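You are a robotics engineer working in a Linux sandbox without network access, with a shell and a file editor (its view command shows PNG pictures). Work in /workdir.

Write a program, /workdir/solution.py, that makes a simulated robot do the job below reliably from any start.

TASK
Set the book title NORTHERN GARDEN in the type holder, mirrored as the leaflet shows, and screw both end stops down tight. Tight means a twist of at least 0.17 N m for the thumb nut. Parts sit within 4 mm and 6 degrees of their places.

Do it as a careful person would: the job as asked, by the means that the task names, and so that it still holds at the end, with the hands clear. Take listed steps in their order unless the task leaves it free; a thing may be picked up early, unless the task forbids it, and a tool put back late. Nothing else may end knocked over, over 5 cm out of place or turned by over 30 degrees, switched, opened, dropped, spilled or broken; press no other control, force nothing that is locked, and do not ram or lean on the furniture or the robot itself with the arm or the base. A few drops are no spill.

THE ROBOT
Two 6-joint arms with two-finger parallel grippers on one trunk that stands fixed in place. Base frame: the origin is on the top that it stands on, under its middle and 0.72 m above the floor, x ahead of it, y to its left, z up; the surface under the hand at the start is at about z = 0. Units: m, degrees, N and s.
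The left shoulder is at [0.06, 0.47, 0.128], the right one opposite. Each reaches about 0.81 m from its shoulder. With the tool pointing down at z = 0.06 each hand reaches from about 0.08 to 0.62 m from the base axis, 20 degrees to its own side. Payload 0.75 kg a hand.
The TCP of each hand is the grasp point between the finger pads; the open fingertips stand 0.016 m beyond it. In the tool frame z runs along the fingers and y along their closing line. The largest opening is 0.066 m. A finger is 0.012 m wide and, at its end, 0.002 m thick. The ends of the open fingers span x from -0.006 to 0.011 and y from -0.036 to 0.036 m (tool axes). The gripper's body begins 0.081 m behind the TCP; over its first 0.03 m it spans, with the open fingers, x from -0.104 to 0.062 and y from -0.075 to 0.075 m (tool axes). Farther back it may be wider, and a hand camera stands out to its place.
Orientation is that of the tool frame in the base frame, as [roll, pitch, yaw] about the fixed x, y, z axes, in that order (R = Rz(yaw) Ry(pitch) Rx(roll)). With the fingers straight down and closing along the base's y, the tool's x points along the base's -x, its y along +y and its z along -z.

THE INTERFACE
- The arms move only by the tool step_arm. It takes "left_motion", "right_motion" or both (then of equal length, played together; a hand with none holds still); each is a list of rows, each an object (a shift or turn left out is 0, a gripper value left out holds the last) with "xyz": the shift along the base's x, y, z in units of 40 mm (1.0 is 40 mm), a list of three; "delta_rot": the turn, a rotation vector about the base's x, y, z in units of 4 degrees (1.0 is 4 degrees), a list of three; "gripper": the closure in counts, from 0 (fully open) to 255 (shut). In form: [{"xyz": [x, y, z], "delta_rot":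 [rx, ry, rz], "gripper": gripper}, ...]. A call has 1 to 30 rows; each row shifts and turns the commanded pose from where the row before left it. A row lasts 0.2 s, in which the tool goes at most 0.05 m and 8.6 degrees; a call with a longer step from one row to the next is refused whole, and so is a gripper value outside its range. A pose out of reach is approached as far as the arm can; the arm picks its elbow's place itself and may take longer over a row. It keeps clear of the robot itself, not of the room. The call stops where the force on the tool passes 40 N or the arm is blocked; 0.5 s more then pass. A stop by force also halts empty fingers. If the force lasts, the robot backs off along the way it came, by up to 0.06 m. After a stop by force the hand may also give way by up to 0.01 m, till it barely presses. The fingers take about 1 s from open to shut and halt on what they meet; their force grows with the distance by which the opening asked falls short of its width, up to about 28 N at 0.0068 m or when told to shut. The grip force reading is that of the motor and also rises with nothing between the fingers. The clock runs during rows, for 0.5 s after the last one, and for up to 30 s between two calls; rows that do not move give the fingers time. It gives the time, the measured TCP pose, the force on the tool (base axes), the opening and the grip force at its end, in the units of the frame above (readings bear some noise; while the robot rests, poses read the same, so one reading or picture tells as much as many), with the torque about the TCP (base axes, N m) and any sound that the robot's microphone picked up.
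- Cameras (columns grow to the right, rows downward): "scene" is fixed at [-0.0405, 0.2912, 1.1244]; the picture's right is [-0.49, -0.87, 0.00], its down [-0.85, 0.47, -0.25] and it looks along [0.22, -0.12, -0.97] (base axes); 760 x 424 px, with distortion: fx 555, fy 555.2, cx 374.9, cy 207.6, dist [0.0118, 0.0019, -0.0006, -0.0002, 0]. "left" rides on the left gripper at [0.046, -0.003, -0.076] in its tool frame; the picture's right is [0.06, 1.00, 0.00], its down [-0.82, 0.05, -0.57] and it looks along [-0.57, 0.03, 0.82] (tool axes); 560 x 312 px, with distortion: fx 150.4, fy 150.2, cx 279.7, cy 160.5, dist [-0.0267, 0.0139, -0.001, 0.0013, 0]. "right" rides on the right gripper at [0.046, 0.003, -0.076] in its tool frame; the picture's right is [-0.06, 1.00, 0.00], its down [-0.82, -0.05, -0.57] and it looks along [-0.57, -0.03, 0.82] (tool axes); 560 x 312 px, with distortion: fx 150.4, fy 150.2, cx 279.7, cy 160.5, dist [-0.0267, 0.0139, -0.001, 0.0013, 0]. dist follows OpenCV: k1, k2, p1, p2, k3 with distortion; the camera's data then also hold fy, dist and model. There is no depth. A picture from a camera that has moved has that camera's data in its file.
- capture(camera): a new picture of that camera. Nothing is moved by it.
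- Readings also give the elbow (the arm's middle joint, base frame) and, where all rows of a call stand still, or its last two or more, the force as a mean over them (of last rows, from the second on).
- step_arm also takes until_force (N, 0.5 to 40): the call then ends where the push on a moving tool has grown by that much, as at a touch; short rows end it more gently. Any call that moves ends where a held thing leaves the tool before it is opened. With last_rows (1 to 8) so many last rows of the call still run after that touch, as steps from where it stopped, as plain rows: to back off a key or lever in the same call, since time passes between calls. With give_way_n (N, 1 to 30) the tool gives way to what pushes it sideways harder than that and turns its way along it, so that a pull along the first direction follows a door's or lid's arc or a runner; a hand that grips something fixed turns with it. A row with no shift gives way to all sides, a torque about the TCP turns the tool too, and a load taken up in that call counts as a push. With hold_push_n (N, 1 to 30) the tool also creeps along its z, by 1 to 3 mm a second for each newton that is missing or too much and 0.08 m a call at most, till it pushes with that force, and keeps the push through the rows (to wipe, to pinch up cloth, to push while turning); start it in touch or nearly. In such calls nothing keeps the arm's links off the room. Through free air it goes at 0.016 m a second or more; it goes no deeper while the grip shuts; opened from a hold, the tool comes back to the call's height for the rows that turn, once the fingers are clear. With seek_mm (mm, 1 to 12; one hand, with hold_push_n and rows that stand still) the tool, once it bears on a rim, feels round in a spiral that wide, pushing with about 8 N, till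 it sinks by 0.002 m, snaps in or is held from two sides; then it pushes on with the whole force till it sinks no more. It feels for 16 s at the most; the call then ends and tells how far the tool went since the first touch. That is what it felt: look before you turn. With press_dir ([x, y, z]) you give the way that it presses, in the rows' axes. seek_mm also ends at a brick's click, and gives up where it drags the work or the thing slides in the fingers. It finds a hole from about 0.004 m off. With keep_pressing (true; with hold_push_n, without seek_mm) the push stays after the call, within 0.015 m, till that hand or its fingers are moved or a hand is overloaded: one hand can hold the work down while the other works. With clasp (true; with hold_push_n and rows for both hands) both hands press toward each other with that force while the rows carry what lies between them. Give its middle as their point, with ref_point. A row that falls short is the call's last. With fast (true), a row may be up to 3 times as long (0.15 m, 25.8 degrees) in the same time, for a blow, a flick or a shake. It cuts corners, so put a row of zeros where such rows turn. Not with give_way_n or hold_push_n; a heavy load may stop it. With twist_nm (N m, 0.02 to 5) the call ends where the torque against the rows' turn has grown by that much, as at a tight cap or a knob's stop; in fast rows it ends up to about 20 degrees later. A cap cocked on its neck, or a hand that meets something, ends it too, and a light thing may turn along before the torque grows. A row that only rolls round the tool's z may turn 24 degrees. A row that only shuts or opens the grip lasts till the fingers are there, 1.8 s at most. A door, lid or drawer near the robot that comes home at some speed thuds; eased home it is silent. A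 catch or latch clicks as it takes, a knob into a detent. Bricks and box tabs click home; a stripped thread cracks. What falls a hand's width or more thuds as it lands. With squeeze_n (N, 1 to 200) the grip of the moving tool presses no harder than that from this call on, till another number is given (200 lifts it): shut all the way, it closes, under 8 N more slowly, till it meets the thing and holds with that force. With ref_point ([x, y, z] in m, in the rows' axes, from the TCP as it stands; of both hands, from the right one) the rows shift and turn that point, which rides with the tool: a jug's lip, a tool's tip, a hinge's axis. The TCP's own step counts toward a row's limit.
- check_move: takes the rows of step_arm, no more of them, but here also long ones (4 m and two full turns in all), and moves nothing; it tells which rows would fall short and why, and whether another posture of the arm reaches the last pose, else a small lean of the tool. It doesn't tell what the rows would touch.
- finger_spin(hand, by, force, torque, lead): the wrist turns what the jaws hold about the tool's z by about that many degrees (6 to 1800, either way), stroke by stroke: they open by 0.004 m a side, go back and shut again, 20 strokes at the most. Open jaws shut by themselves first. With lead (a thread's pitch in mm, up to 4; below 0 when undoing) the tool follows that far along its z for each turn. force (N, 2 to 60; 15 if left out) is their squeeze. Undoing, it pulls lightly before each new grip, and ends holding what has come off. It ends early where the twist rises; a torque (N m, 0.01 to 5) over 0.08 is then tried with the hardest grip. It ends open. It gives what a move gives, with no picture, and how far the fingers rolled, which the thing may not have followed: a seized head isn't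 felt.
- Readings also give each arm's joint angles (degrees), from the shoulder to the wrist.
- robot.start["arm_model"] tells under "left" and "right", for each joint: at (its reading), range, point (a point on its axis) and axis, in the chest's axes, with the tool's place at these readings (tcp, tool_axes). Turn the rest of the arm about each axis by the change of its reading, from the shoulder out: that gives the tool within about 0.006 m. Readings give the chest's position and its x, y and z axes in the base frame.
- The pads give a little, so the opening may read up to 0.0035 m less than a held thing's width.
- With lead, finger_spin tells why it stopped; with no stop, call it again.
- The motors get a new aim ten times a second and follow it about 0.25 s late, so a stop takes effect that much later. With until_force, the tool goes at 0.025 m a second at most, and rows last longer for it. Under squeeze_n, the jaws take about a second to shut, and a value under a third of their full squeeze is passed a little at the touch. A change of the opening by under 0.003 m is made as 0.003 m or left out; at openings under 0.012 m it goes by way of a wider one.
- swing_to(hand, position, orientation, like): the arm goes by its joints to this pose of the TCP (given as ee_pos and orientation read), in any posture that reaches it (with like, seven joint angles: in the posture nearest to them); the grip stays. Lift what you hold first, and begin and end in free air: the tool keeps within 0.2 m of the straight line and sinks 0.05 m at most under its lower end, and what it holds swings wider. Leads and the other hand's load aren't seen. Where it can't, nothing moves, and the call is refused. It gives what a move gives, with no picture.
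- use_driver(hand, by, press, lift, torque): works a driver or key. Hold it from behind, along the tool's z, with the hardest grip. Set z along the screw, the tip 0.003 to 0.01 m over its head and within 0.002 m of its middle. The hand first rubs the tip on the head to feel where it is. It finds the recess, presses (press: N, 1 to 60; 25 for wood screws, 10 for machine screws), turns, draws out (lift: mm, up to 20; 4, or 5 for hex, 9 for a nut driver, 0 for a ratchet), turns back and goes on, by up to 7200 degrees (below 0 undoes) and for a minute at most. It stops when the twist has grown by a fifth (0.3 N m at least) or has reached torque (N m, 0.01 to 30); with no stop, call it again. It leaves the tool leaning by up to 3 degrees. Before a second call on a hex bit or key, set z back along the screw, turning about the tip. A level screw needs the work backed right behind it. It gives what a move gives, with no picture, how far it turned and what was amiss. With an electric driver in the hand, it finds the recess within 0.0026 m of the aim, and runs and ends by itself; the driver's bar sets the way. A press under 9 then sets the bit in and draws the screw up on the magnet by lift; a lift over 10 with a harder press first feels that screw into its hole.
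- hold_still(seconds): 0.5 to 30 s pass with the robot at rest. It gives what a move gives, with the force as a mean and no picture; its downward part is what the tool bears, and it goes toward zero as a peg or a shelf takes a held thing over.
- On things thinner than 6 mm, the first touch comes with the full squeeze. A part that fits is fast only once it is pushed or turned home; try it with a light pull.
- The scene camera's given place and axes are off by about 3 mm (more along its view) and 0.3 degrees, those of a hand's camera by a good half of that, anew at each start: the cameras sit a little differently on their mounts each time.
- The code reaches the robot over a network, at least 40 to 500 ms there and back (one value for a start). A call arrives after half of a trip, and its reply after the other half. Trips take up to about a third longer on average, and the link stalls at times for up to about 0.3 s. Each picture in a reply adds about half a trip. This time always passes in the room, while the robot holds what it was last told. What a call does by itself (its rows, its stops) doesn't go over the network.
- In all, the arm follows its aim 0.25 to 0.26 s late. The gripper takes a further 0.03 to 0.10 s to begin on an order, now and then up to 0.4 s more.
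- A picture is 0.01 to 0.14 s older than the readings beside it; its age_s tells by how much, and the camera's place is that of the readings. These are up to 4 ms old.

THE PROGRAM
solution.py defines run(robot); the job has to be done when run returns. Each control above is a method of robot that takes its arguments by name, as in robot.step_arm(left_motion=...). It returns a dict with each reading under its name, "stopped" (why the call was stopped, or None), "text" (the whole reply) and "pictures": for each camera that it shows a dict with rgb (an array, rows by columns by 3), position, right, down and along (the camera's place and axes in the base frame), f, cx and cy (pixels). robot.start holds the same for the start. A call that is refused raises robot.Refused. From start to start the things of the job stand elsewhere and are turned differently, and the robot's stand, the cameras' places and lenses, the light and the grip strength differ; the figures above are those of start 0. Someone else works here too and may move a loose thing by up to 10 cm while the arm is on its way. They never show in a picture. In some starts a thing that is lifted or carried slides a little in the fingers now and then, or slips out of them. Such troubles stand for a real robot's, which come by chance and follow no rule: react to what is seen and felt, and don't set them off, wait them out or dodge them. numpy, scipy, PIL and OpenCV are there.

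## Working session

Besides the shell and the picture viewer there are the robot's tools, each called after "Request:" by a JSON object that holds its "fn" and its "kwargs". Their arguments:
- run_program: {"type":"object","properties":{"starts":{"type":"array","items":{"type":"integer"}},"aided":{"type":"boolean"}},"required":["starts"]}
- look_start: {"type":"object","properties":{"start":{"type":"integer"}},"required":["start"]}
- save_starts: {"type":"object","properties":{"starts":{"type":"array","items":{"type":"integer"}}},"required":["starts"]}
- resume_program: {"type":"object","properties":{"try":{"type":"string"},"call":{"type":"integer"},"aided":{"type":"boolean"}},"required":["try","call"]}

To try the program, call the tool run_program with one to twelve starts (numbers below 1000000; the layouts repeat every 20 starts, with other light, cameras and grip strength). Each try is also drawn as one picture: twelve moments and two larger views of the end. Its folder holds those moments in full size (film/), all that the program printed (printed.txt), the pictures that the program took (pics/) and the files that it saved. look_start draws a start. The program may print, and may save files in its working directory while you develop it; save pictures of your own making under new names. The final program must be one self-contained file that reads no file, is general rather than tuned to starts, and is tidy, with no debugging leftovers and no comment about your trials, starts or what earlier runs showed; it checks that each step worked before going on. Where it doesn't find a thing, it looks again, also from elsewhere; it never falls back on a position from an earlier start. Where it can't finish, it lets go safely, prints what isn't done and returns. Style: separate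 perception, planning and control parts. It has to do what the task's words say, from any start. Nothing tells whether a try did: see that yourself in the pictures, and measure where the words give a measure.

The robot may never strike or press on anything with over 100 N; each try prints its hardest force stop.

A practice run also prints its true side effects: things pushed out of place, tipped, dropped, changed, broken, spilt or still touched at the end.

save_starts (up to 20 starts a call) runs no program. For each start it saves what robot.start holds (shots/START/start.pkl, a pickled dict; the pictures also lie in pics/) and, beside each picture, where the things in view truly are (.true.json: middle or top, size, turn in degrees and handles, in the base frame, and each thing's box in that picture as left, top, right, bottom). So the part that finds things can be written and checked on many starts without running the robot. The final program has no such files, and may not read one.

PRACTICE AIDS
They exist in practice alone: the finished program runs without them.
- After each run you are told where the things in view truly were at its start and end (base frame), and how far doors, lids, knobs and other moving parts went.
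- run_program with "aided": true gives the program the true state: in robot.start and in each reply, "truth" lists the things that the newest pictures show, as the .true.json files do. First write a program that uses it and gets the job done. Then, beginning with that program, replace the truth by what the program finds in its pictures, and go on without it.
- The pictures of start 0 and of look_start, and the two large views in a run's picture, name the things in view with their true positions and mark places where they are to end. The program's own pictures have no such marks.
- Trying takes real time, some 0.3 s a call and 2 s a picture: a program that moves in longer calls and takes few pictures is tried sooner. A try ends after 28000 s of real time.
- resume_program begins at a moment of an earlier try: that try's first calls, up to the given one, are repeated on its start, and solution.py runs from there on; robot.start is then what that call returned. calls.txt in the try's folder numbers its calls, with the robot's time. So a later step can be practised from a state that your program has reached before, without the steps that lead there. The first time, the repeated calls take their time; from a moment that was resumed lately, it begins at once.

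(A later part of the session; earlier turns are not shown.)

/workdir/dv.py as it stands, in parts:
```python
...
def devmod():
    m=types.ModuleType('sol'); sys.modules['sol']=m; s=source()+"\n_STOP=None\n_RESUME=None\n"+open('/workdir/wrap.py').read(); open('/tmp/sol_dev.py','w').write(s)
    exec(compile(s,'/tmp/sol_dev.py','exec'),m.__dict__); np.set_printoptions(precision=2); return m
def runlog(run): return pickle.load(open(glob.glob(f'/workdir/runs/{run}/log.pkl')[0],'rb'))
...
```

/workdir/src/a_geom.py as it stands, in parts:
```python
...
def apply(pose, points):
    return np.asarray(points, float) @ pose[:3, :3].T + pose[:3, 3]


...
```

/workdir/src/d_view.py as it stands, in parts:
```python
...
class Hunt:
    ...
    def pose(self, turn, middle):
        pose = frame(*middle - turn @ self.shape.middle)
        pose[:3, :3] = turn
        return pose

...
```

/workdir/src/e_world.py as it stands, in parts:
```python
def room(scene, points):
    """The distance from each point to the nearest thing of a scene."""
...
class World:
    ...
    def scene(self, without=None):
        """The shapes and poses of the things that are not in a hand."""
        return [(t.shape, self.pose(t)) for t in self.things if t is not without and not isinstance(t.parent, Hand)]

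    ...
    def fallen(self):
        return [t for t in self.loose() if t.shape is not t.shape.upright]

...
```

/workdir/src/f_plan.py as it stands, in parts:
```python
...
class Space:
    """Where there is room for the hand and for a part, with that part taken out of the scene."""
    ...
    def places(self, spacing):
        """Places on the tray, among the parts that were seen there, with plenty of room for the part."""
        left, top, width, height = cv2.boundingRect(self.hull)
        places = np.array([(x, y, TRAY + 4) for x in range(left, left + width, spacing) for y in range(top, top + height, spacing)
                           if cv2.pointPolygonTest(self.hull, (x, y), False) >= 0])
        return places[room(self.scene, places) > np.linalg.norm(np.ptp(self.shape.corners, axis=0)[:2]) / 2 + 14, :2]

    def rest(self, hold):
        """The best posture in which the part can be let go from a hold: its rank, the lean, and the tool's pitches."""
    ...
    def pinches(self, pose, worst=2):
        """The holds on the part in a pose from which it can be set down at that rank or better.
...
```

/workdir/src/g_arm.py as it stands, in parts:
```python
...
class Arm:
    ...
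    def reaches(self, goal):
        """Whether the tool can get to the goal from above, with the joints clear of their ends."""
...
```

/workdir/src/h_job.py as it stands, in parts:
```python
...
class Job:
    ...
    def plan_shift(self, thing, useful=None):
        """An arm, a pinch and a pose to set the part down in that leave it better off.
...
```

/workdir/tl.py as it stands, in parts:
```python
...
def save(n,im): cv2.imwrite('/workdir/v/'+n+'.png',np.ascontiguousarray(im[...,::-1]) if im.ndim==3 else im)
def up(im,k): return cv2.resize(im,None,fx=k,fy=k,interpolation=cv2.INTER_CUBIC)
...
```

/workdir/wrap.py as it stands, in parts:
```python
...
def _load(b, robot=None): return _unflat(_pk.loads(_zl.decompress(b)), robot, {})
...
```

```bash
cd /workdir; cat src/g_arm.py
```

```text
# ============================================================================ control


class Trouble(Exception):
    """A step did not work out."""


class Arm:
    """Moves one hand to true poses, allowing for the sag and the friction of its joints."""

    SLACK = np.radians([0.17, 1.0, 0.47, 0.13, 0.17, 0.17])
    SCATTER = np.radians([0.04, 0.15, 0.08, 0.08, 0.08, 0.05])
    SWING = 76.0 * DEG    # a wider swing of the shoulder would bring the arm too near the trunk
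    BEND = 20.0 * DEG     # a straighter wrist would have to spin

    def __init__(self, robot, world, side):
        self.robot, self.world, self.side = robot, world, side
        self.hand = world.hands[side]
        self.chain, self.stopped = self.hand.chain, None
        self.command = self.chain.solve(pointing_down(*self.hand.read[:3, 3] + [0, 0, 8]), self.hand.joints)

    @property
    def pose(self):
        return self.world.tool(self.hand, self.hand.joints)[0]

    def solve(self, goal, near=None):
        """Joint readings at which the tool is truly at the goal, or None."""
        return self.chain.solve(goal, self.chain.guess(goal) if near is None else near, lambda q: self.world.tool(self.hand, q))

    def reaches(self, goal):
        """Whether the tool can get to the goal from above, with the joints clear of their ends."""
        low, high = self.chain.range.T + np.radians([2, 3, 8, 2, 2, 2]) * [[1], [-1]]
        high[0], low[4] = self.SWING, self.BEND
        for height in (0, max(TRAVEL - goal[2, 3], 0)):
            joints = self.solve(raised(goal, height))
            if joints is None or (joints < low).any() or (joints > high).any():
                return False
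        return True

    def balance(self, joints):
        """The command under which the joints would rest there without friction."""
        pose, motions = self.chain.forward(joints)
        shoulder, elbow = (adjoint(frame(*-pose[:3, 3])) @ motions)[2, 1:3] / 400
        return joints + np.radians([0, 1.45 * shoulder - 0.5 * elbow, 0.5 * elbow, 0, 0, 0])

    def note(self, reply):
        self.hand.note(reply)
        self.reply, self.stopped = reply, reply["stopped"]
        if self.stopped:
            self.command = self.hand.joints
        elif "out of reach" in reply["text"]:
            self.command, self.stopped = self.balance(self.hand.joints), "out of reach"

    def send(self, commands, opening=None, **options):
        rows, last = [], self.chain.forward(self.command)[0]
        for command in commands:
            pose = self.chain.forward(command)[0]
            change, last = difference(pose, last), pose
            count = int(max(1, np.ceil(np.linalg.norm(change[:3]) / 48), np.ceil(np.linalg.norm(change[3:]) / (8.4 * DEG))))
            rows += [{"xyz": (change[:3] / count / 40).tolist(), "delta_rot": (change[3:] / count / 4 / DEG).tolist()}
                     for _ in range(count)]
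        if opening is not None:
            rows[0]["gripper"] = self.counts(opening)
        self.command = commands[-1]
        for first in range(0, len(rows), 30):
            self.note(self.robot.step_arm(**{self.side + "_motion": rows[first:first + 30]}, **options))
            if self.stopped:
                break

    def route(self, poses, speed):
        """Joint readings along straight lines through the poses, a row apart."""
        path, last = [self.hand.joints], self.pose
        for goal in poses:
            start = path[-1]
            end = self.solve(goal, start if np.linalg.norm(difference(goal, last) / [60, 60, 60, 0.3, 0.3, 0.3]) < 2 else None)
            if end is None:
                raise Trouble("a place is out of reach")
            way = goal[:3, 3] - last[:3, 3]
            turn = abs((end - start)[[0, 5]] @ self.chain.axes[[0, 5], 2]) + np.linalg.norm(goal[:3, 2] - last[:3, 2])
            count = int(np.ceil(max(np.linalg.norm(way) / speed, turn / min(7.5 * DEG, speed * DEG), 1)))
            for share in np.arange(1, count) / count:
                joints = start + share * (end - start)
                between = self.world.tool(self.hand, joints)[0]
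                between[:3, 3] = last[:3, 3] + share * way
                exact = self.solve(between, joints)
                path.append(joints if exact is None else exact)
            path.append(end)
            last = goal
        return path

    def follow(self, poses, speed=30.0, free=True, opening=None):
        """Goes through the poses at `speed` mm a row. Where a free move ends tells where the command lies."""
        path = self.route(poses, speed)
        senses = np.clip(np.diff(path, axis=0) / (0.03 * DEG), -1, 1)
        commands = [self.balance(joints) + sense * self.SLACK for joints, sense in zip(path, [senses[0], *senses])]
        self.send(commands + commands[-1:] * 3, opening)
        if free and not self.stopped:
            self.command = self.command - 0.8 * (path[-1] - self.hand.joints)

    def error(self, goal, tolerance):
        """The way to the goal in the tool's axes, in units of the tolerance (mm and degrees)."""
        return difference(inverse(self.pose) @ goal, np.eye(4)) / (np.array(tolerance) * [1, 1, 1, DEG, DEG, DEG])

    def settle(self, goal, tolerance, tries=6):
        """Corrects the pose in free air, with as few joints as will do."""
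        scale = np.array(tolerance) * [1, 1, 1, DEG, DEG, DEG]
        for _ in range(tries):
            error = self.error(goal, tolerance)
            if np.abs(error).max() < 1:
                return True
            start = self.hand.joints
            pose, motions = self.world.tool(self.hand, start)
            slopes = adjoint(inverse(pose)) @ motions / scale[:, None]
            options = []
            for used in itertools.product((1, 0), repeat=6):
                change = np.linalg.lstsq(slopes * used, error, rcond=None)[0] * used
                options.append((np.sum((slopes @ change - error) ** 2) + np.sum((slopes * self.SCATTER * used) ** 2), change))
            change = min(options[:-1], key=lambda option: option[0])[1]
            sense = np.sign(change)
            self.send([self.balance(start + change) + sense * self.SLACK] * 4)
            if self.stopped or self.hand.force[2] > 18:
                return False
            miss = start + change - self.hand.joints
            stuck = (sense != 0) & ((self.hand.joints - start) * sense < 0.25 * np.abs(change))
            self.command = self.command - np.where(stuck, sense * np.maximum(np.abs(miss), 0.3 * self.SLACK), 0.8 * miss)
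        return np.abs(self.error(goal, tolerance)).max() < 1

    def travel(self, goal, opening=None):
        """Up, across and down to the goal."""
        here = self.pose
        way = [raised(pose, TRAVEL - pose[2, 3]) for pose in (here, goal) if pose[2, 3] < TRAVEL - 4]
        self.follow(way + [goal], opening=opening)
        if self.stopped:
            raise Trouble("the arm was stopped on its way: " + self.stopped)

    def rise(self):
        """Straight up to the travel height from anywhere, or as far as the arm gets."""
        count = int(max(TRAVEL - self.pose[2, 3], 0) // 8)
        self.note(self.robot.step_arm(**{self.side + "_motion": [{"xyz": [0, 0, 0.2]}] * count + [{"xyz": [0, 0, 0]}] * 2}))
        self.command = self.balance(self.hand.joints)

    def grip(self, opening):
        self.send([self.command] * 3, opening)

    def roll(self, angle, rate, opening=None, sink=0.0, **options):
        """Sets the jaws, then turns the wrist clockwise by an angle at `rate` degrees a row."""
        count = int(np.ceil(abs(angle) / rate))
        axis = self.chain.forward(self.command)[0][:3, 2]
        rows = [] if opening is None else [{"gripper": self.counts(opening)}]
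        rows += [{"xyz": (axis * sink / count / 40).tolist(), "delta_rot": (axis * angle / count / 4).tolist()}] * count
        turned = self.command + np.radians([0, 0, 0, 0, 0, angle * np.sign(self.chain.axes[5] @ self.chain.tool[:3, 2])])
        self.command = self.chain.solve(self.chain.forward(turned)[0] @ frame(z=sink), turned)
        self.note(self.robot.step_arm(**{self.side + "_motion": rows}, **options))

    @staticmethod
    def counts(opening):
        return int(np.clip(round(255 * (1 - opening / 66)), 0, 255))

    def look(self, discover=False):
        return self.world.observe(self.hand, self.robot.capture(camera=self.side)["pictures"][self.side], discover)
```

```bash
cd /workdir; sed -n 1,260p src/h_job.py
```

```text
class Delivery:
    """A held part on its way to a place in the holder. Offsets are poses relative to that place."""

    def __init__(self, arm, thing, place):
        self.arm, self.world, self.thing, self.place = arm, arm.world, thing, place

    def tool(self, offset):
        return self.world.pose(self.world.holder) @ self.place @ offset @ self.world.pose(self.arm.hand, self.thing)

    @property
    def offset(self):
        return inverse(self.place) @ self.world.pose(self.thing, self.world.holder)

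    def check_grip(self):
        if self.arm.hand.opening < self.thing.shape.grip - 4:
            raise Trouble("a part slipped out of the fingers")

    def look(self):
        self.check_grip()
        seen = self.arm.look()
        trace("  look", *(f"{t.name[:2]}{s.quality:.2f}" for t, s in seen.items() if t in (self.thing, self.world.holder)), difference(self.world.pose(self.thing, self.arm.hand), self.thing.anchor) / [1, 1, 1, DEG, DEG, DEG])
        if not self.world.good(seen.get(self.world.holder)):
            self.world.holder.missed = 1
            raise Trouble("the holder is not where it was")
        if not self.world.good(seen.get(self.thing)):
            raise Trouble("a part has shifted in the fingers")

    def bring(self, offset, height):
        """Carries the part to a safe height above the offset, and looks."""
        self.arm.travel(self.tool(raised(offset, height)))
        self.look()
        self.arm.settle(self.tool(raised(offset, height - 3)), (2, 2, 6, 1, 1, 1.5))

    def aim(self, offset, tolerance):
        """Takes the part to just above the place, looks, and corrects."""
        self.arm.follow([self.tool(raised(offset, 1.5))], speed=6)
        self.look()
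        self.arm.settle(self.tool(offset), tolerance, tries=8)
        self.report("aimed")
        return np.abs(self.arm.error(self.tool(offset), tolerance)).max() < 2

    def push(self, *offsets, speed=2.0):
        """Moves through the offsets as far as the holder allows; gives the height reached."""
        self.arm.follow([self.tool(offset) for offset in offsets], speed, free=False)
        self.check_grip()
        self.world.loosen(self.world.holder, spreads(0.5, 0.5, 0, 0, 0, 0.25))
        self.world.loosen(self.thing, spreads(0.1, 0.3, 0.3, 1, 0.3, 0.3))
        self.report("pushed")
        return self.offset[2, 3]

    def lift(self, height):
        self.arm.follow([raised(self.arm.pose, height - self.offset[2, 3])], speed=5)

    def release(self, anchor, spread):
        self.arm.follow([raised(self.arm.pose, 0.3)], free=False, opening=self.thing.shape.grip + 10)
        self.world.put(self.thing, self.world.holder, anchor, spread)

    def report(self, tag):
        trace(" ", tag, difference(self.offset, np.eye(4)) / [1, 1, 1, DEG, DEG, DEG], self.arm.hand.force, self.arm.stopped)


class Job:
    """The steps of the job, each checked before the next one."""

    def __init__(self, robot):
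        self.world = World(robot.start)
        self.arms = {side: Arm(robot, self.world, side) for side in SIDES}
        self.active, self.placed, self.done, self.hopeless, self.sweeps = None, {}, set(), set(), 0

    def use(self, arm):
        """Makes room for an arm."""
        for other in self.arms.values():
            if other is not arm and self.active in (None, other):
                other.travel(parking(other.side))
        self.active = arm
        return arm

    # ------------------------------------------------------------------ finding

    def survey(self):
        """Looks over the whole table, yielding the arm after each picture."""
        self.sweeps += 1
        for side in sorted(SIDES, key=lambda side: self.arms[side] is not self.active):
            arm = self.use(self.arms[side])
            for pose in viewpoints(side, self.sweeps - 1):
                if arm.reaches(pose):
                    self.get_bearings(arm)
                    arm.travel(pose, opening=66)
                    arm.look(discover=True)
                    yield arm

    def circle(self, place, azimuths, close=False):
        """Looks at a place from several sides, yielding the arm after each picture."""
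        space, tours = Space(self.world), []
        for arm in self.arms.values():
            poses = [next((pose for pose in stations(place, azimuth, close) if not space.outreach(pose) > 25
                           and room(space.scene, apply(pose, finger_bulk(66))).min() > 10
                           and space.holds_hand(pose, 66) and arm.reaches(pose)), None) for azimuth in azimuths]
            poses = sorted((pose for pose in poses if pose is not None), key=lambda pose: arm.solve(pose)[5])
            tours.append((len(poses) + 0.5 * (arm is self.active), arm, poses))
        _, arm, poses = max(tours, key=lambda tour: tour[0])
        for pose in poses[::-1] if self.use(arm).hand.joints[5] > 0 else poses:
            arm.travel(pose, opening=66)
            arm.look(discover=True)
            yield arm

    def get_bearings(self, arm):
        """An arm that has not seen the holder yet first looks at its dots, from up to three places."""
        world, holder = self.world, self.world.holder
        if holder is not None and not arm.hand.knows_holder:
            dots = apply(world.pose(holder), (DOT_X, DOT_Y, 0))
            poses = (pointing_down(dots[0] + x, dots[1] + y * np.sign(arm.chain.shoulder[1] - dots[1]), 130)
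                     for y in range(0, 300, 25) for x in (60, 90))
            for pose in itertools.islice((pose for pose in poses if arm.reaches(raised(pose, 60))), 3):
                if not arm.hand.knows_holder:
                    arm.travel(pose, opening=66)
                    arm.look(discover=True)

    def find_holder(self):
        def found():
            return self.world.holder is not None and not self.world.holder.missed

        if not found() and not any(found() for _ in self.survey()):
            raise Trouble("the holder is not to be seen")

    def search(self, name, place=None):
        """Looks for a part round a place, or everywhere; it may stand or have fallen over."""
        world, hunt = self.world, Hunt(name)
        before = set(world.loose(name))
        for arm in self.survey() if place is None else self.circle(np.r_[place[:2], TRAY + 11], np.arange(4) * np.pi / 2):
            if set(world.loose(name)) - before:
                return
            hunt.add(world.view, world.camera(arm.hand)[0], world.scene())
        centre, reach = (np.mean(world.ground, axis=0), 480) if place is None else (place, 150)
        for place in hunt.places(centre, reach, world.scene())[:8]:
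            pose, edges, colour = hunt.fit(place)
            place = apply(pose, hunt.shape.middle)
            trace("  candidate", place, edges, colour)
            if edges < 0.4 or colour < 0 or room(world.scene(), place) < 4:
                continue
            level = pose[:2, np.abs(pose[2, :3]).argmin()]
            for arm in self.circle(place, np.arctan2(*level[::-1]) + np.arange(4) * np.pi / 2, close=True):
                if set(world.loose(name)) - before:
                    return
                hunt.add(world.view, world.camera(arm.hand)[0], world.scene())
            pose, edges, _ = max((hunt.fit(place) for _ in range(3)), key=lambda fit: fit[1] + 0.35 * fit[2])
            trace("  fitted", apply(pose, hunt.shape.middle), pose[2, :3], edges, _)
            if edges > 0.48 and room(world.scene(), apply(pose, hunt.shape.middle)) > 4:
                kind = name
                if name in LETTERS:
                    kind, pose = hunt.read(pose, {name} | {missing for missing, _ in world.lost if missing in LETTERS})
                world.put(Thing(FALLEN[kind]), None, pose, spreads(1, 1, 1, 3, 3, 3)).seen = 2
                world.found(kind, pose)
                if kind == name:
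                    return

    def gather(self):
        """Finds the parts that have gone missing and stands up those that have fallen."""
        world = self.world
        for _ in range(12):
            fallen = [thing for thing in world.fallen() if thing not in self.hopeless]
            if fallen and not self.shift(fallen[0]):
                self.hopeless.add(fallen[0])
            elif world.lost and not fallen:
                entry = world.lost[0]
                trace("--- search", repr(entry[0]), entry[1][:3, 3])
                self.search(entry[0], entry[1][:3, 3])
                world.lost = [other for other in world.lost if other is not entry]

    def routes(self, start, goal, holds):
        """The arms and grasps that can take a part from one pose to another, each with its cost."""
        for arm, hold in itertools.product(self.arms.values(), holds):
            tools = [start @ hold, goal @ hold]
            if all(arm.reaches(tool) for tool in tools):
                reach = sum(np.linalg.norm(tool[:2, 3] - arm.chain.shoulder[:2]) for tool in tools)
                yield reach + 100 * abs(arm.solve(tools[1])[5]) + 60 * (arm is not self.active), arm, hold

    def deliveries(self, thing, pose, goal, row):
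        """The arms and grasps that can take a standing part from a pose straight to its goal."""
        scene, shape = self.world.scene(thing), thing.shape.upright
        holds = (grasp(shape, yaw, row) for yaw in (90 * DEG, -90 * DEG))
        pose = pose @ frame(yaw=spare_turn(shape, pose, goal))
        return self.routes(pose, goal, [hold for hold in holds if widest_opening(scene, pose @ hold, shape.grip)])

    def choose(self, name, goal, row):
        """The part, arm and grasp that serve best to bring a part of that name to the goal."""
        world, options = self.world, []
        for thing in world.loose(name):
            world.turn(thing, spare_turn(thing.shape, world.pose(thing), goal))
            options += [(cost, thing, arm, hold) for cost, arm, hold in self.deliveries(thing, world.pose(thing), goal, row)]
        return min(options, key=lambda option: option[0])[1:] if options else None

    def plan_shift(self, thing, useful=None):
        """An arm, a pinch and a pose to set the part down in that leave it better off.

        If it then stands, `useful` tells whether that pose will do; else it must be fit for tipping up.
        """
        space, pose = Space(self.world, thing), self.world.pose(thing)
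        places = space.places(10 if useful else 20)
        stretch = np.max([np.linalg.norm(places - arm.chain.shoulder[:2], axis=1) for arm in self.arms.values()], axis=0)
        places = places[np.argsort(np.linalg.norm(places - pose[:2, 3], axis=1) + (4 * stretch if useful else 0))][:25]
        pinches = ((arm, pinch) for pinch in space.pinches(pose)
                   for arm in sorted(self.arms.values(), key=lambda arm: arm is not self.active) if arm.reaches(pose @ pinch[1]))
        for arm, (_, hold, grip, opening) in itertools.islice(pinches, 12):
            rank, _, pitch, level = space.rest(hold)
            for place, turn in itertools.product(places, (0, 30, -30, 60, -60, 90, -90, 135, -135, 180)):
                yaw = heading(pose @ hold @ DOWN) + turn * DEG
                stand, settled = (space.stand(hold, angle, place, yaw) for angle in (pitch, level))
                if space.outreach(stand @ hold) or not space.holds_hand(stand @ hold, grip + 12) or not arm.reaches(stand @ hold):
                    continue
                if (any(arm.reaches(settled @ pinch[1]) for pinch in space.pinches(settled, rank - 1)[:2]) if rank
                        else not useful or useful(settled)):
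                    trace("--- shift", thing.name, arm.side, pose[:3, 3], "rank", rank, "pitch", np.arcsin(-(pose @ hold)[2, 0]) / DEG, pitch, level, "open", grip, opening, "to", place, turn)
                    return arm, (hold, grip, opening), stand, rank
        return None

    # ------------------------------------------------------------------ taking

    def fetch(self, name, place, row):
        """Gives the delivery of a part of that name, which a hand then holds."""
        world = self.world
        self.find_holder()
        if not world.loose(name):
            self.search(name)
            self.gather()
        if not world.loose(name):
            raise Trouble("the part is not to be found")
        goal = world.pose(world.holder) @ place
        if not self.choose(name, goal, row):
            for thing in sorted(world.loose(name), key=lambda thing: np.linalg.norm((world.pose(thing) - goal)[:2, 3])):
                if self.shift(thing, lambda pose: any(self.deliveries(thing, pose, goal, row))):
                    break
            self.gather()
        choice = self.choose(name, goal, row)
        if not choice:
            raise Trouble("the part is out of reach")
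        thing, arm, hold = choice
        trace("---", name, arm.side, world.pose(thing)[:2, 3])
        grip = thing.shape.grip
        self.pick(self.use(arm), thing, hold, grip, widest_opening(world.scene(thing), world.pose(thing) @ hold, grip))
        return Delivery(arm, thing, place)

    def shift(self, thing, useful=None):
        """Moves a part to a better place, tipping it toward upright; tells whether there was a way."""
        plan = self.plan_shift(thing, useful)
        if plan:
            arm, pinch, stand, rank = plan
            self.pick(self.use(arm), thing, *pinch)
            self.put_down(arm, stand)
        return bool(plan)

    def pick(self, arm, thing, hold, grip, opening):
        world, name = self.world, thing.name

        def above(height):
            pose = world.pose(thing)
            top = apply(pose, thing.shape.corners)[:, 2].max() + 1
            return raised(pose @ hold, top + height - apply(pose @ hold, finger_bulk(opening))[:, 2].min())
```

```bash
cd /workdir; sed -n 261,500p src/h_job.py
```

```text
        def look():
            seen = arm.look(discover=True)
            trace("  see", seen[thing].quality if thing in seen else None)
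            if not world.good(seen.get(thing)) or thing.name != name:
                if thing.name == name and thing.slot is not None:
                    world.forget(thing)
                raise Trouble("a part is not where it was")

        def fits():
            return widest_opening(world.scene(thing), world.pose(thing) @ hold, grip) >= opening

        fitted = fits()
        arm.travel(above(14), opening=opening)
        look()
        if np.abs(arm.error(above(12), (2, 2, 7, 1, 1, 2))).max() > 1:
            arm.settle(above(9), (2, 2, 7, 1, 1, 2))
            look()
        if fitted and not fits():
            raise Trouble("another part is in the fingers' way")
        arm.follow([world.pose(thing) @ hold], speed=6)
        arm.settle(world.pose(thing) @ hold, (1.0, 2, 1.2, 1, 1, 2), tries=3)
        trace("  grasp", arm.error(world.pose(thing) @ hold, [1] * 6), arm.hand.force)
        arm.grip(0)
        trace("  width", arm.hand.opening, grip)
        if abs(arm.hand.opening + 1 - grip) > (2 if thing.shape is thing.shape.upright else 7):
            arm.grip(opening)
            world.forget(thing)
            raise Trouble("the fingers did not get the part")
        world.put(thing, arm.hand, world.pose(thing, arm.hand), spreads(1.5, 0.7, 0.7, 1.5, 1, 2))

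    def put_down(self, arm, stand=None):
        """Sets the held part on the tray, at the nearest free place unless a pose is given, and looks at it."""
        world, thing = self.world, self.world.held(arm.hand)
        if stand is None:
            space, hold = Space(world, thing), world.pose(arm.hand, thing)
            places = space.places(10)
            order = np.linalg.norm(places - arm.chain.shoulder[:2], axis=1) + 2 * np.linalg.norm(places - arm.pose[:2, 3], axis=1)
            stands = (space.stand(hold, space.rest(hold)[2], place, heading(arm.pose @ DOWN)) for place in places[np.argsort(order)])
            stand = next((stand for stand in stands if space.holds_hand(stand @ hold, 40) and arm.reaches(stand @ hold)), None)
            if stand is None:
                raise Trouble("there is no room to put a part down")
        arm.travel(raised(stand, 35) @ world.pose(arm.hand, thing))
        arm.look()
        hold = world.pose(arm.hand, thing)
        arm.follow([raised(stand, 5) @ hold], speed=6)
        arm.follow([raised(stand, -1.5) @ hold], speed=2, free=False)
        trace("  put", arm.error(stand @ hold, [1] * 6), arm.hand.force, arm.hand.opening)
        arm.follow([raised(arm.pose, 0.3)], free=False, opening=min(arm.hand.opening + 14, 66))
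        world.forget(thing)
        arm.follow([raised(arm.pose, 35)], speed=8)
        above = pointing_down(*apply(stand, thing.shape.middle)[:2], 80, heading(arm.pose @ DOWN))
        if arm.reaches(above):
            arm.follow([above], speed=15, opening=66)
        arm.look(discover=True)

    def recover(self):
        """After a trouble: lifts the hand clear and frees it."""
        world, arm = self.world, self.active
        thing = world.held(arm.hand)
        if thing and arm.hand.opening < 6:
            world.forget(thing)
        arm.rise()
        if world.held(arm.hand):
            self.put_down(arm)
        else:
            arm.grip(66)
            arm.look(discover=True)

    # ------------------------------------------------------------------ the steps

    def set_sort(self, row, index, name, distance):
        """Tips a sort into its row, lets the wall guide it, and slides it against the one before."""
        delivery = self.fetch(name, seat(row, distance), row)
        before = self.placed.get((row, index - 1))

        def at(across, gap, height, tilt=0):
            return frame(across, row * gap, height) @ tipped(0, -tilt)

        def clearance():
            return 3.5 + (row * (self.world.pose(before, self.world.holder)[1, 3] - before.anchor[1, 3]) if before else 0)

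        sides = [side for side in (-1, 1) if delivery.arm.reaches(delivery.tool(at(4 * side, 4, 14, 11 * side)))] or [-1]
        delivery.bring(at(2.5 * sides[0], clearance(), 14, 8 * sides[0]), 20)
        for side in (sides * 4)[:4]:
            if not delivery.aim(at(2.5 * side, clearance(), 14, 8 * side), (1.3, 1.2, 2, 1, 1, 0.8)):
                continue
            gap = clearance() - 0.5
            if delivery.push(at(2.5 * side, gap, 5.5, 8 * side), at(-1.7 * side, gap, 4, 6 * side), at(-0.7 * side, gap, 1)) < 6:
                break
            delivery.lift(14)
        else:
            raise Trouble("a sort does not go into its row")
        delivery.look()
        for extra in (0, 1, 2):
            if delivery.push(at(0, -1.5 - extra, 1), at(0, -1.5 - extra, -1.5 - extra)) < 2.2 and row * delivery.offset[1, 3] < 1.2:
                break
        delivery.release(delivery.place, spreads(0.4, 1.0, 0, 0, 0, 1))
        self.placed[row, index] = delivery.thing
        self.inspect(delivery, 25)

    def inspect(self, delivery, height):
        arm = delivery.arm
        arm.follow([raised(arm.pose, height)], speed=8)
        seen = arm.look()
        delivery.report("left")
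        trace("  quality", seen[delivery.thing].quality if delivery.thing in seen else None, self.world.pose(self.world.holder)[:2, 3], heading(self.world.pose(self.world.holder)) / DEG)

    def fit_stop(self, row):
        """Drops a stop over its stud with the nose raised, then levels it against the row."""
        delivery = self.fetch("stop", stud(row, BASE_TOP), row)
        top = STUD_TOP - BASE_TOP

        def at(back, height, tilt=0, yaw=0):
            return frame(0, back, height, yaw * DEG) @ tipped(-tilt, 0)

        delivery.bring(at(0, top + 3, 4), 17)
        for back in (0.3, 0.3, 1, -0.5, 0.5):
            if not delivery.aim(at(back, top + 3, 4), (0.6, 0.5, 1.5, 1, 1, 0.5)):
                continue
            if delivery.push(at(back, top - 4, 4)) < top - 2.2 or delivery.push(at(1, top - 6, 4)) < top - 3:
                break
            delivery.lift(top + 3)
        else:
            raise Trouble("a stop does not go over its stud")
        delivery.look()
        for yaw in (0, 2, -2, 0):
            if delivery.push(at(1, min(delivery.offset[2, 3], top - 8), 3, yaw), at(1, 3, 1, -yaw)) < 6.5:
                break
        else:
            raise Trouble("a stop's nose does not go into the row")
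        delivery.look()
        for extra in (0, 1.5):
            if delivery.push(at(0, 1), at(0, -1.5 - extra)) < 2:
                break
        delivery.release(delivery.place, spreads(0.6, 0.6, 0.3, 0, 0, 1.5))
        self.placed[row, "stop"] = delivery.thing
        self.inspect(delivery, 35)

    def start_nut(self, row):
        """Sets a nut on the thread of its stud and gives it its first turn."""
        delivery = self.fetch("nut", frame(*stud(row, THREAD_TOP)[:3, 3]), row)
        top = STUD_TOP - THREAD_TOP
        delivery.bring(frame(z=top + 2), 20)
        for x, y in ((0, 0), (0, 0), (0, 0.6), (0, -0.6), (0.6, 0), (-0.6, 0), (0, 0)):
            if not delivery.aim(frame(x, y, top + 2), (0.4, 0.4, 1.0, 1, 1, 4)):
                continue
            delivery.push(frame(x, y, top - 2.5), speed=1)
            if delivery.push(frame(x, y, max(delivery.offset[2, 3] - 4.5, -1.5)), speed=1) < 2:
                break
            delivery.lift(top + 2)
        else:
            raise Trouble("a nut does not go onto its stud")
        delivery.arm.roll(STROKE / 2, 8, twist_nm=0.15)
        delivery.release(delivery.place, spreads(0.3, 0.3, 2, 0, 0, 0))
        self.placed[row, "nut"] = delivery.thing

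    def tighten(self, row):
        """Runs a nut down stroke by stroke, then turns it on until the twist is enough."""
        world, arm, nut = self.world, self.active, self.placed[row, "nut"]
        across = min((90 * DEG, -90 * DEG), key=lambda yaw: abs(wrap(heading(world.pose(arm.hand, world.holder) @ DOWN) - yaw)))
        seated = BASE_TOP + STOP_PLATE
        for stroke in range(60):
            turn = wrap(heading(world.pose(arm.hand, world.holder) @ DOWN) - across) / DEG - STROKE / 2
            arm.roll(turn, 22, opening=nut.shape.grip + 7)
            if stroke % 3 == 0:
                world.loosen(nut, spreads(0, 0, 0.8, 0, 0, 0))
                world.loosen(world.holder, spreads(1, 1, 0, 0, 0, 0.6))
                seen = arm.look()
                trace("  nut", world.pose(nut, world.holder)[:3, 3], seen[nut].quality if nut in seen else None, seen[world.holder].quality if world.holder in seen else None, world.pose(world.holder)[:2, 3])
                height = world.pose(nut, world.holder)[2, 3]
            goal = world.pose(world.holder) @ frame(*stud(row, max(height, seated))[:3, 3]) @ grasp(nut.shape, across + STROKE / 2 * DEG, row)
            arm.settle(goal, (1, 1, 1.3, 1, 1, 6), tries=4)
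            arm.roll(STROKE, 8, opening=0, sink=0.5, twist_nm=0.15)
            trace("   ", stroke, arm.error(goal, [1] * 6)[:5], arm.hand.force, arm.hand.torque[2], arm.hand.opening, arm.stopped and arm.stopped[30:70])
            height -= PITCH * STROKE / 360
            if arm.stopped and self.snug(arm) and height < seated + 1.5:
                arm.grip(nut.shape.grip + 7)
                arm.follow([raised(arm.pose, 35)], speed=8)
                return
        raise Trouble("a nut does not get tight")

    @staticmethod
    def snug(arm):
        """Turns on in small steps; tells whether the twist got to its mark."""
        for _ in range(12):
            arm.roll(3, 3)
            twist = [arm.hand.torque[2]]
            if twist[0] > TWIST - 0.05:
                for _ in range(2):
                    arm.send([arm.command])
                    twist.append(arm.hand.torque[2])
            trace("    twist", *twist)
            if np.mean(twist) > TWIST:
                return True
        return False

    def steps(self):
        for row, index, name, distance in slots():
            yield f"sort {index + 1} of the {ROW_NAMES[row]} row", self.set_sort, (row, index, name, distance)
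        for row in ROWS:
            yield f"the {ROW_NAMES[row]} row's end stop", self.fit_stop, (row,)
        for row in ROWS:
            yield f"setting on the {ROW_NAMES[row]} row's nut", self.start_nut, (row,)
            yield f"tightening the {ROW_NAMES[row]} row's nut", self.tighten, (row,)

    def run(self):
        if self.world.holder is None:
            list(self.survey())
        for title, action, arguments in self.steps():
            for attempt in range(8):
                if title not in self.done:
                    checkpoint(self)
                    try:
                        if attempt:
                            self.recover()
                        self.gather()
                        action(*arguments)
                        self.done.add(title)
                    except Trouble as trouble:
                        trace("TROUBLE", title, trouble)
                        print("TROUBLE", title, trouble)
            if title not in self.done:
                print("Not done:", title)
                self.recover()
                break
        for arm in self.arms.values():
            arm.travel(parking(arm.side))


def run(robot):
    Job(robot).run()
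```

```bash
cd /workdir; cat runs/021_start24/trace.txt | head -60; cat dv.py; cat ov.py; cat ed.py; ls runs/021_start24 runs/021_start24/pics | head -60
```

```text
[45] checkpoint
[45] --- search 'N' [ 254.6 -295.5   84.7]
[53]   candidate [ 253.8 -292.    17.6] 0.68 0.63
[61]   fitted [ 253.9 -292.    16.4] [-0. -1. -0.] 0.68 0.57
[61]    faces 0.61N[-0.  0. -1.] 0.60N[-0.  0. -1.] 0.57N[ 0.2 -1.  -0. ] 0.49N[-1.  -0.2  0. ] 0.42N[-0.2  1.   0. ]
[61] --- N left [242.3 354.9]
[65]   see 0.89
[67]   grasp [-0.3 -1.1  1.   0.3  0.3  0. ] [ 1.9 -1.7 -3.9]
[68]   width 20.20 21.00
[70]   look ho0.78 N0.66 [ 1.8  1.4  3.2 -0.7  3.5 -0.3]
[74]   look ho0.80 N0.69 [ 1.7  1.6  3.7 -0.9  3.8 -0.5]
[81]   aimed [-2.7  3.5 15.   0.4  8.1  0.1] [ 1.4 -2.2 -1.2]
[82]   pushed [ 1.   3.8  1.1 -0.   0.1  0.1] [ 1.9 -4.1 -2.7]
[83]   look ho0.77 N0.76 [ 1.6  1.5  3.8 -0.6  4.4 -0.8]
[84]   pushed [ 0.6 -0.5  0.5 -0.2 -0.2  0.3] [ 1.  -1.1  5.6]
[87]   left [ 0.5 -0.7  0.  -0.   0.  -0.3] [ 0.4 -0.1 -3.5]
[87]   quality 0.90 [225.2  19.6] 0.87
[87] checkpoint
[87] --- O right [ 183.6 -216.2]
[90]   see 0.94
[94]   grasp [-0.6 -0.8 -0.3 -0.2  0.2 -0.1] [-0.1 -1.2 -1.4]
[95]   width 20.40 21.00
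[97]   look ho0.73 O0.94 [ 0.1  1.  -0.8 -0.1 -0.6 -0.6]
[101]   look ho0.70 O0.94 [ 0.   1.1 -0.8 -0.1 -0.7 -0.7]
[102]   aimed [-2.6  3.6 12.4  0.6  7.8  0.2] [0.5 1.7 0.4]
[103]   pushed [ 0.5  3.4  0.3  0.2 -0.1 -0.3] [ 2.3  4.4 -2.2]
[104]   look ho0.78 O0.93 [ 0.   1.  -0.6 -0.2 -0.7 -0.9]
[105]   pushed [ 0.8  0.1  0.7  0.5 -0.1 -0.2] [1.1 2.3 8.5]
[108]   left [-0.2  0.9  0.   0.   0.  -0.4] [-0.5 -1.6 -3.8]
[108]   quality 0.98 [225.9  18.5] 0.94
[108] checkpoint
import sys,glob,time,types,pickle
import numpy as np, cv2
from tl import load,save,up,grid,caps
np.set_printoptions(precision=2,suppress=True,linewidth=190)
def source(last='z'): return ''.join(open(f).read() for f in sorted(glob.glob('/workdir/src/?_*.py')) if f.split('/')[-1][0]<=last)
def module(last='z'):
    open('/tmp/sol_dev.py','w').write(source(last)); m=types.ModuleType('sol'); sys.modules['sol']=m; exec(compile(source(last),'/tmp/sol_dev.py','exec'),m.__dict__); return m
def draw(S,W,hand,sight,k=2.5,rows=190):
    im=up((255*(W.view.rgb/255.)**.7).astype('u1'),k); cam=W.camera(hand)
    for t,s in sight.items():
        if t.slot is None and t.name!='finger': rel=s.relative
        else: rel=W.relative(cam,t)[0]
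        px=W.view.project(S.apply(rel,s.points))
        for u,f in zip(px,getattr(s,'fits',np.zeros(len(px)))): cv2.circle(im,tuple(int(round(v*4)) for v in (u+.5)*k-.5),3,(0,255,255) if f>.5 else (255,0,0),-1,cv2.LINE_AA,2)
        if len(px): cv2.putText(im,f'{t.name[:2]}{s.quality:.2f}',tuple(int(v) for v in px.max(0)*k),0,.4,(255,255,0) if W.good(s) else (255,0,255))
    return im[:int(rows*k)]
def show(S,W):
    print('; '.join(f"{t.name}({p[0,3]:.1f},{p[1,3]:.1f},{np.degrees(S.heading(p)):.1f})x{t.seen}" for t in sorted(W.things,key=lambda t:t.name) for p in [W.pose(t)]))
def devmod():
    m=types.ModuleType('sol'); sys.modules['sol']=m; s=source()+"\n_STOP=None\n_RESUME=None\n"+open('/workdir/wrap.py').read(); open('/tmp/sol_dev.py','w').write(s)
    exec(compile(s,'/tmp/sol_dev.py','exec'),m.__dict__); np.set_printoptions(precision=2); return m
def runlog(run): return pickle.load(open(glob.glob(f'/workdir/runs/{run}/log.pkl')[0],'rb'))
def shot(S,run,n,L=None):
    e=[e for e in (L or runlog(run))['log'] if e['n']==n][0]; side=e['kw']['camera']; p=dict(e['r']['pictures'][side])
    later=sum(x['name']=='capture' and x['n']>=n for x in (L or runlog(run))['log'])
    f=sorted(glob.glob(f'/workdir/runs/{run}/pics/*.png'),key=lambda f:int(f.split('/')[-1].split('_')[0]))[-later]; assert side in f
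    p['rgb']=cv2.imread(f)[...,::-1].copy()
    W=S._load(e['world']) if 'world' in e else None
    return W,side,p,e
# ov.py RUN n n ... [k=2.5] [raw=1] [crop=x0,x1,y0,y1] [cols=2]
from dv import *
S=devmod(); o=dict(a.split('=') for a in sys.argv[2:] if '=' in a); k=float(o.get('k',2.5)); ims=[]; run=sys.argv[1]; L=runlog(run)
x0,x1,y0,y1=map(int,o.get('crop','130,430,0,190').split(','))
for a in sys.argv[2:]:
    if '=' in a: continue
    if ':' in a: run,a=a.split(':'); L=runlog(run)
    W,side,p,e=shot(S,run,int(a),L)
    if 'raw' in o or W is None: im=up((255*(p['rgb']/255.)**.7).astype('u1'),k)
    else:
        hand=W.hands[side]; s=W.observe(hand,p,*e['args'][0],**e['args'][1]); im=draw(S,W,hand,s,k,312)
        print(a,' '.join(f"{t.name[:2]}{'' if W.good(x) else '!'}{int(x.quality*100)}" for t,x in s.items()))
    im=np.ascontiguousarray(im[int(y0*k):int(y1*k),int(x0*k):int(x1*k)]); cv2.putText(im,a,(5,20),0,.7,(255,0,0),2); ims.append(im)
save('a',grid(ims,int(o.get('cols',2))))
def sub(f,a,b):
    f='/workdir/src/'+f; s=open(f).read(); assert s.count(a)==1,(f,a,s.count(a)); open(f,'w').write(s.replace(a,b))
def between(f,a,b,new):
    f='/workdir/src/'+f; s=open(f).read(); assert s.count(a)==1,(a,s.count(a)); i=s.index(a); j=s.index(b,i+len(a)) if b else len(s); open(f,'w').write(s[:i]+new+s[j:])
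runs/021_start24:
calls.txt
film
film.png
log.pkl
pics
printed.txt
solution.py
trace.txt

runs/021_start24/pics:
060_right.json
060_right.png
063_right.json
063_right.png
066_right.json
066_right.png
069_right.json
069_right.png
071_right.json
071_right.png
074_right.json
074_right.png
077_right.json
077_right.png
080_right.json
080_right.png
082_right.json
082_right.png
087_left.json
087_left.png
093_left.json
093_left.png
098_left.json
098_left.png
109_left.json
109_left.png
113_left.json
113_left.png
117_right.json
117_right.png
125_right.json
125_right.png
130_right.json
130_right.png
133_right.json
133_right.png
138_right.json
138_right.png
```

```bash
cd /workdir; export OMP_NUM_THREADS=1 OPENBLAS_NUM_THREADS=1; python ov.py 021_start24 55 57 59 61 raw=1 k=3 crop=160,400,20,200; cat > t1.py <<'E'
from dv import *
S=devmod(); L=runlog('021_start24')
n,ck=L['ck'][1]; print(n)
J=S._load(ck); W=J.world; print(J.hopeless,[ (t.name,W.pose(t).round(1)) for t in W.fallen()],W.lost)
for t in W.fallen():
    sp=S.Space(W,t); pose=W.pose(t)
    t0=time.time(); P=sp.pinches(pose); print(len(P),time.time()-t0)
    for c,h,g,o in P[:12]: print(round(c),sp.rest(h),g,o,[a.reaches(pose@h) for a in J.arms.values()])
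    print(len(sp.places(20)))
    t0=time.time(); print(J.plan_shift(t),time.time()-t0)
E
python t1.py
```

```text
87
{<sol.Thing object at 0x7ff6302e0590>} [('fallen N', array([[   0.2,   -1. ,   -0. ,  254. ],
       [  -1. ,   -0.2,    0. , -292.5],
       [  -0. ,    0. ,   -1. ,   26.7],
       [   0. ,    0. ,    0. ,    1. ]]))] []
55 0.1738111972808838
364 (1, np.float64(20.22478015955781), np.float64(42.0), np.float64(62.224780159557824)) 18.1 34.1 [False, True]
380 (1, np.float64(13.224780159557826), np.float64(42.0), np.float64(55.22478015955783)) 18.1 34.1 [False, True]
381 (1, np.float64(13.224780159557826), np.float64(-32.0), np.float64(-45.22478015955782)) 18.1 34.1 [False, True]
389 (1, np.float64(20.22478015955781), np.float64(42.0), np.float64(62.224780159557824)) 18.1 34.1 [False, True]
406 (1, np.float64(13.224780159557826), np.float64(-32.0), np.float64(-45.22478015955782)) 18.1 34.1 [False, True]
592 (2, np.float64(8.537736462515939e-07), np.float64(-2.7752198404421784), np.float64(-2.7752198404421784)) 18.1 34.1 [False, True]
607 (2, np.float64(1.2074182697257333e-06), np.float64(-16.775219840442176), np.float64(-16.775219840442176)) 18.1 34.1 [False, True]
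614 (2, np.float64(1.2074182697257333e-06), np.float64(16.775219840442176), np.float64(16.775219840442176)) 18.1 34.1 [False, True]
617 (2, np.float64(8.537736462515939e-07), np.float64(-2.7752198404421784), np.float64(-2.7752198404421784)) 18.1 34.1 [False, True]
632 (2, np.float64(1.2074182697257333e-06), np.float64(-16.775219840442176), np.float64(-16.775219840442176)) 18.1 34.1 [False, True]
636 (2, np.float64(0.0), np.float64(30.77521984044218), np.float64(30.77521984044218)) 18.1 34.1 [False, True]
639 (2, np.float64(1.2074182697257333e-06), np.float64(16.775219840442176), np.float64(16.775219840442176)) 18.1 34.1 [False, True]
3
None 4.5960588455200195
```

View /workdir/v/a.png

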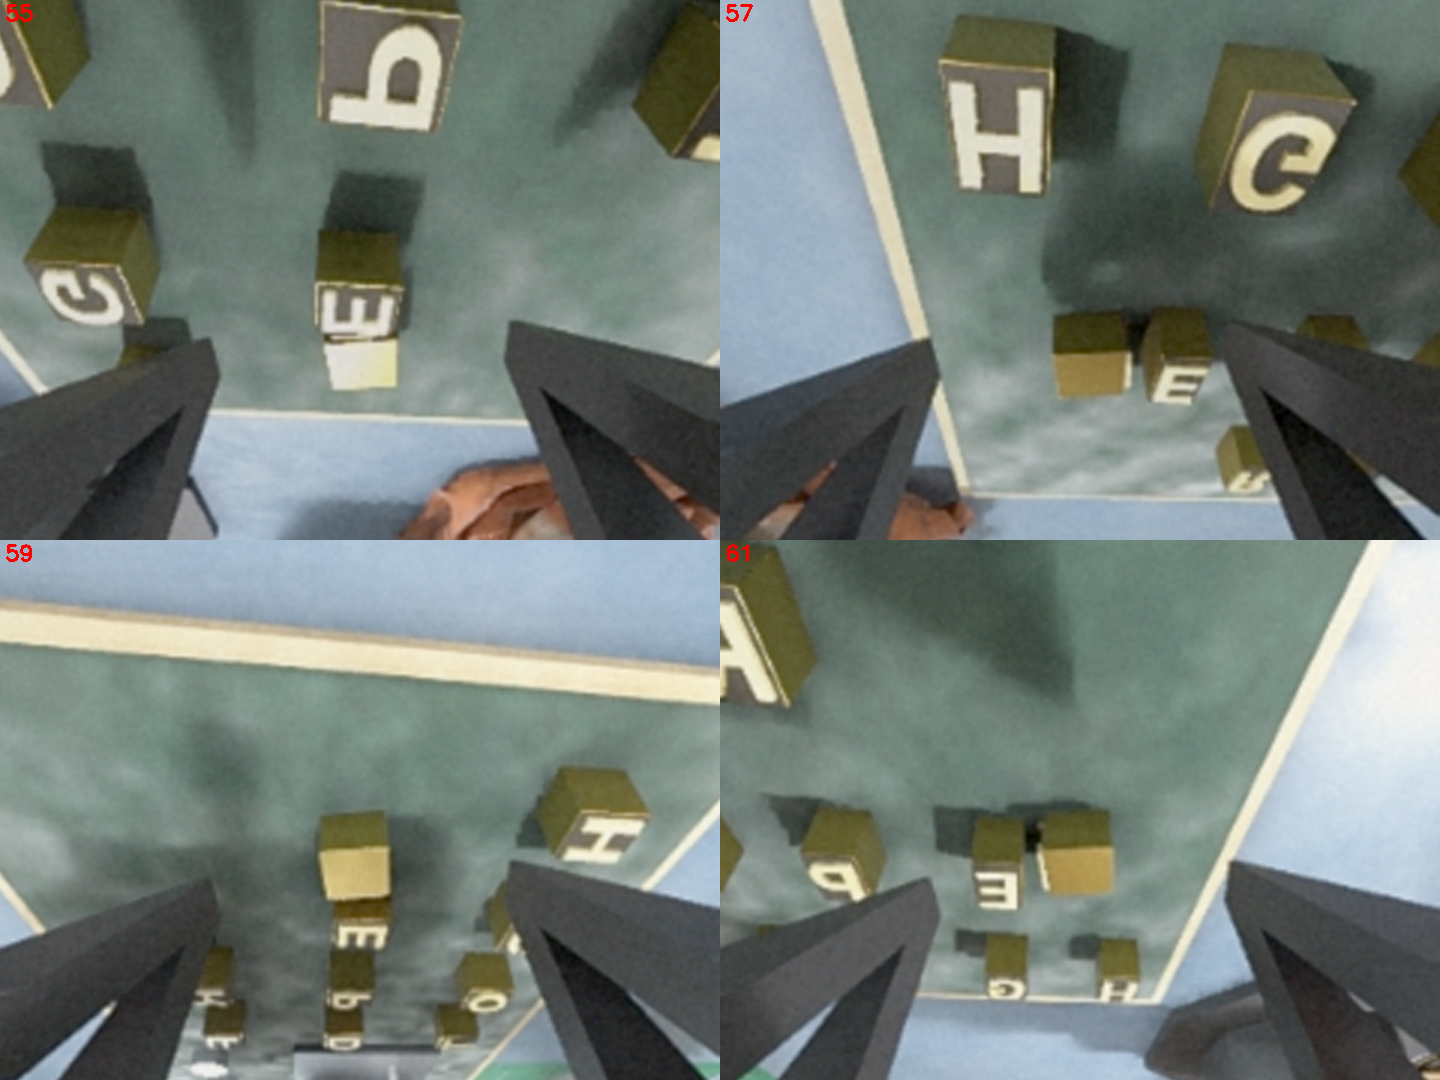

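```bash
cd /workdir; export OMP_NUM_THREADS=1 OPENBLAS_NUM_THREADS=1; cat > t1.py <<'E'
from dv import *
S=devmod(); L=runlog('021_start24')
n,ck=L['ck'][1]
J=S._load(ck); W=J.world
t=W.fallen()[0]; sp=S.Space(W,t)
im=np.zeros((400,900,3),'u1')
P=lambda p:(int(450-p[1]),int(420-p[0]))
xs,ys=np.meshgrid(np.arange(100,400,1.),np.arange(-400,420,1.)); pts=np.stack([xs,ys,0*xs+12],-1); r=S.room(sp.scene,pts)
for lo,c in ((20,(60,60,0)),(24,(0,100,0)),(28,(0,200,0)),(35,(0,255,255))):
    m=r>lo; im[(420-xs[m]).astype(int),(450-ys[m]).astype(int)]=c
for s,p in W.scene():
    cv2.polylines(im,[cv2.convexHull(np.array([P(q) for q in S.apply(p,s.corners)]))],True,(255,255,255)); cv2.putText(im,s.name[:2],P(p[:2,3]+[-5,5]),0,.4,(255,255,0))
cv2.polylines(im,[np.array([P(q) for q in sp.hull[:,0]])],True,(255,0,0))
save('a',up(im,1.6))
E
python t1.py
```

```text
(no output)
```

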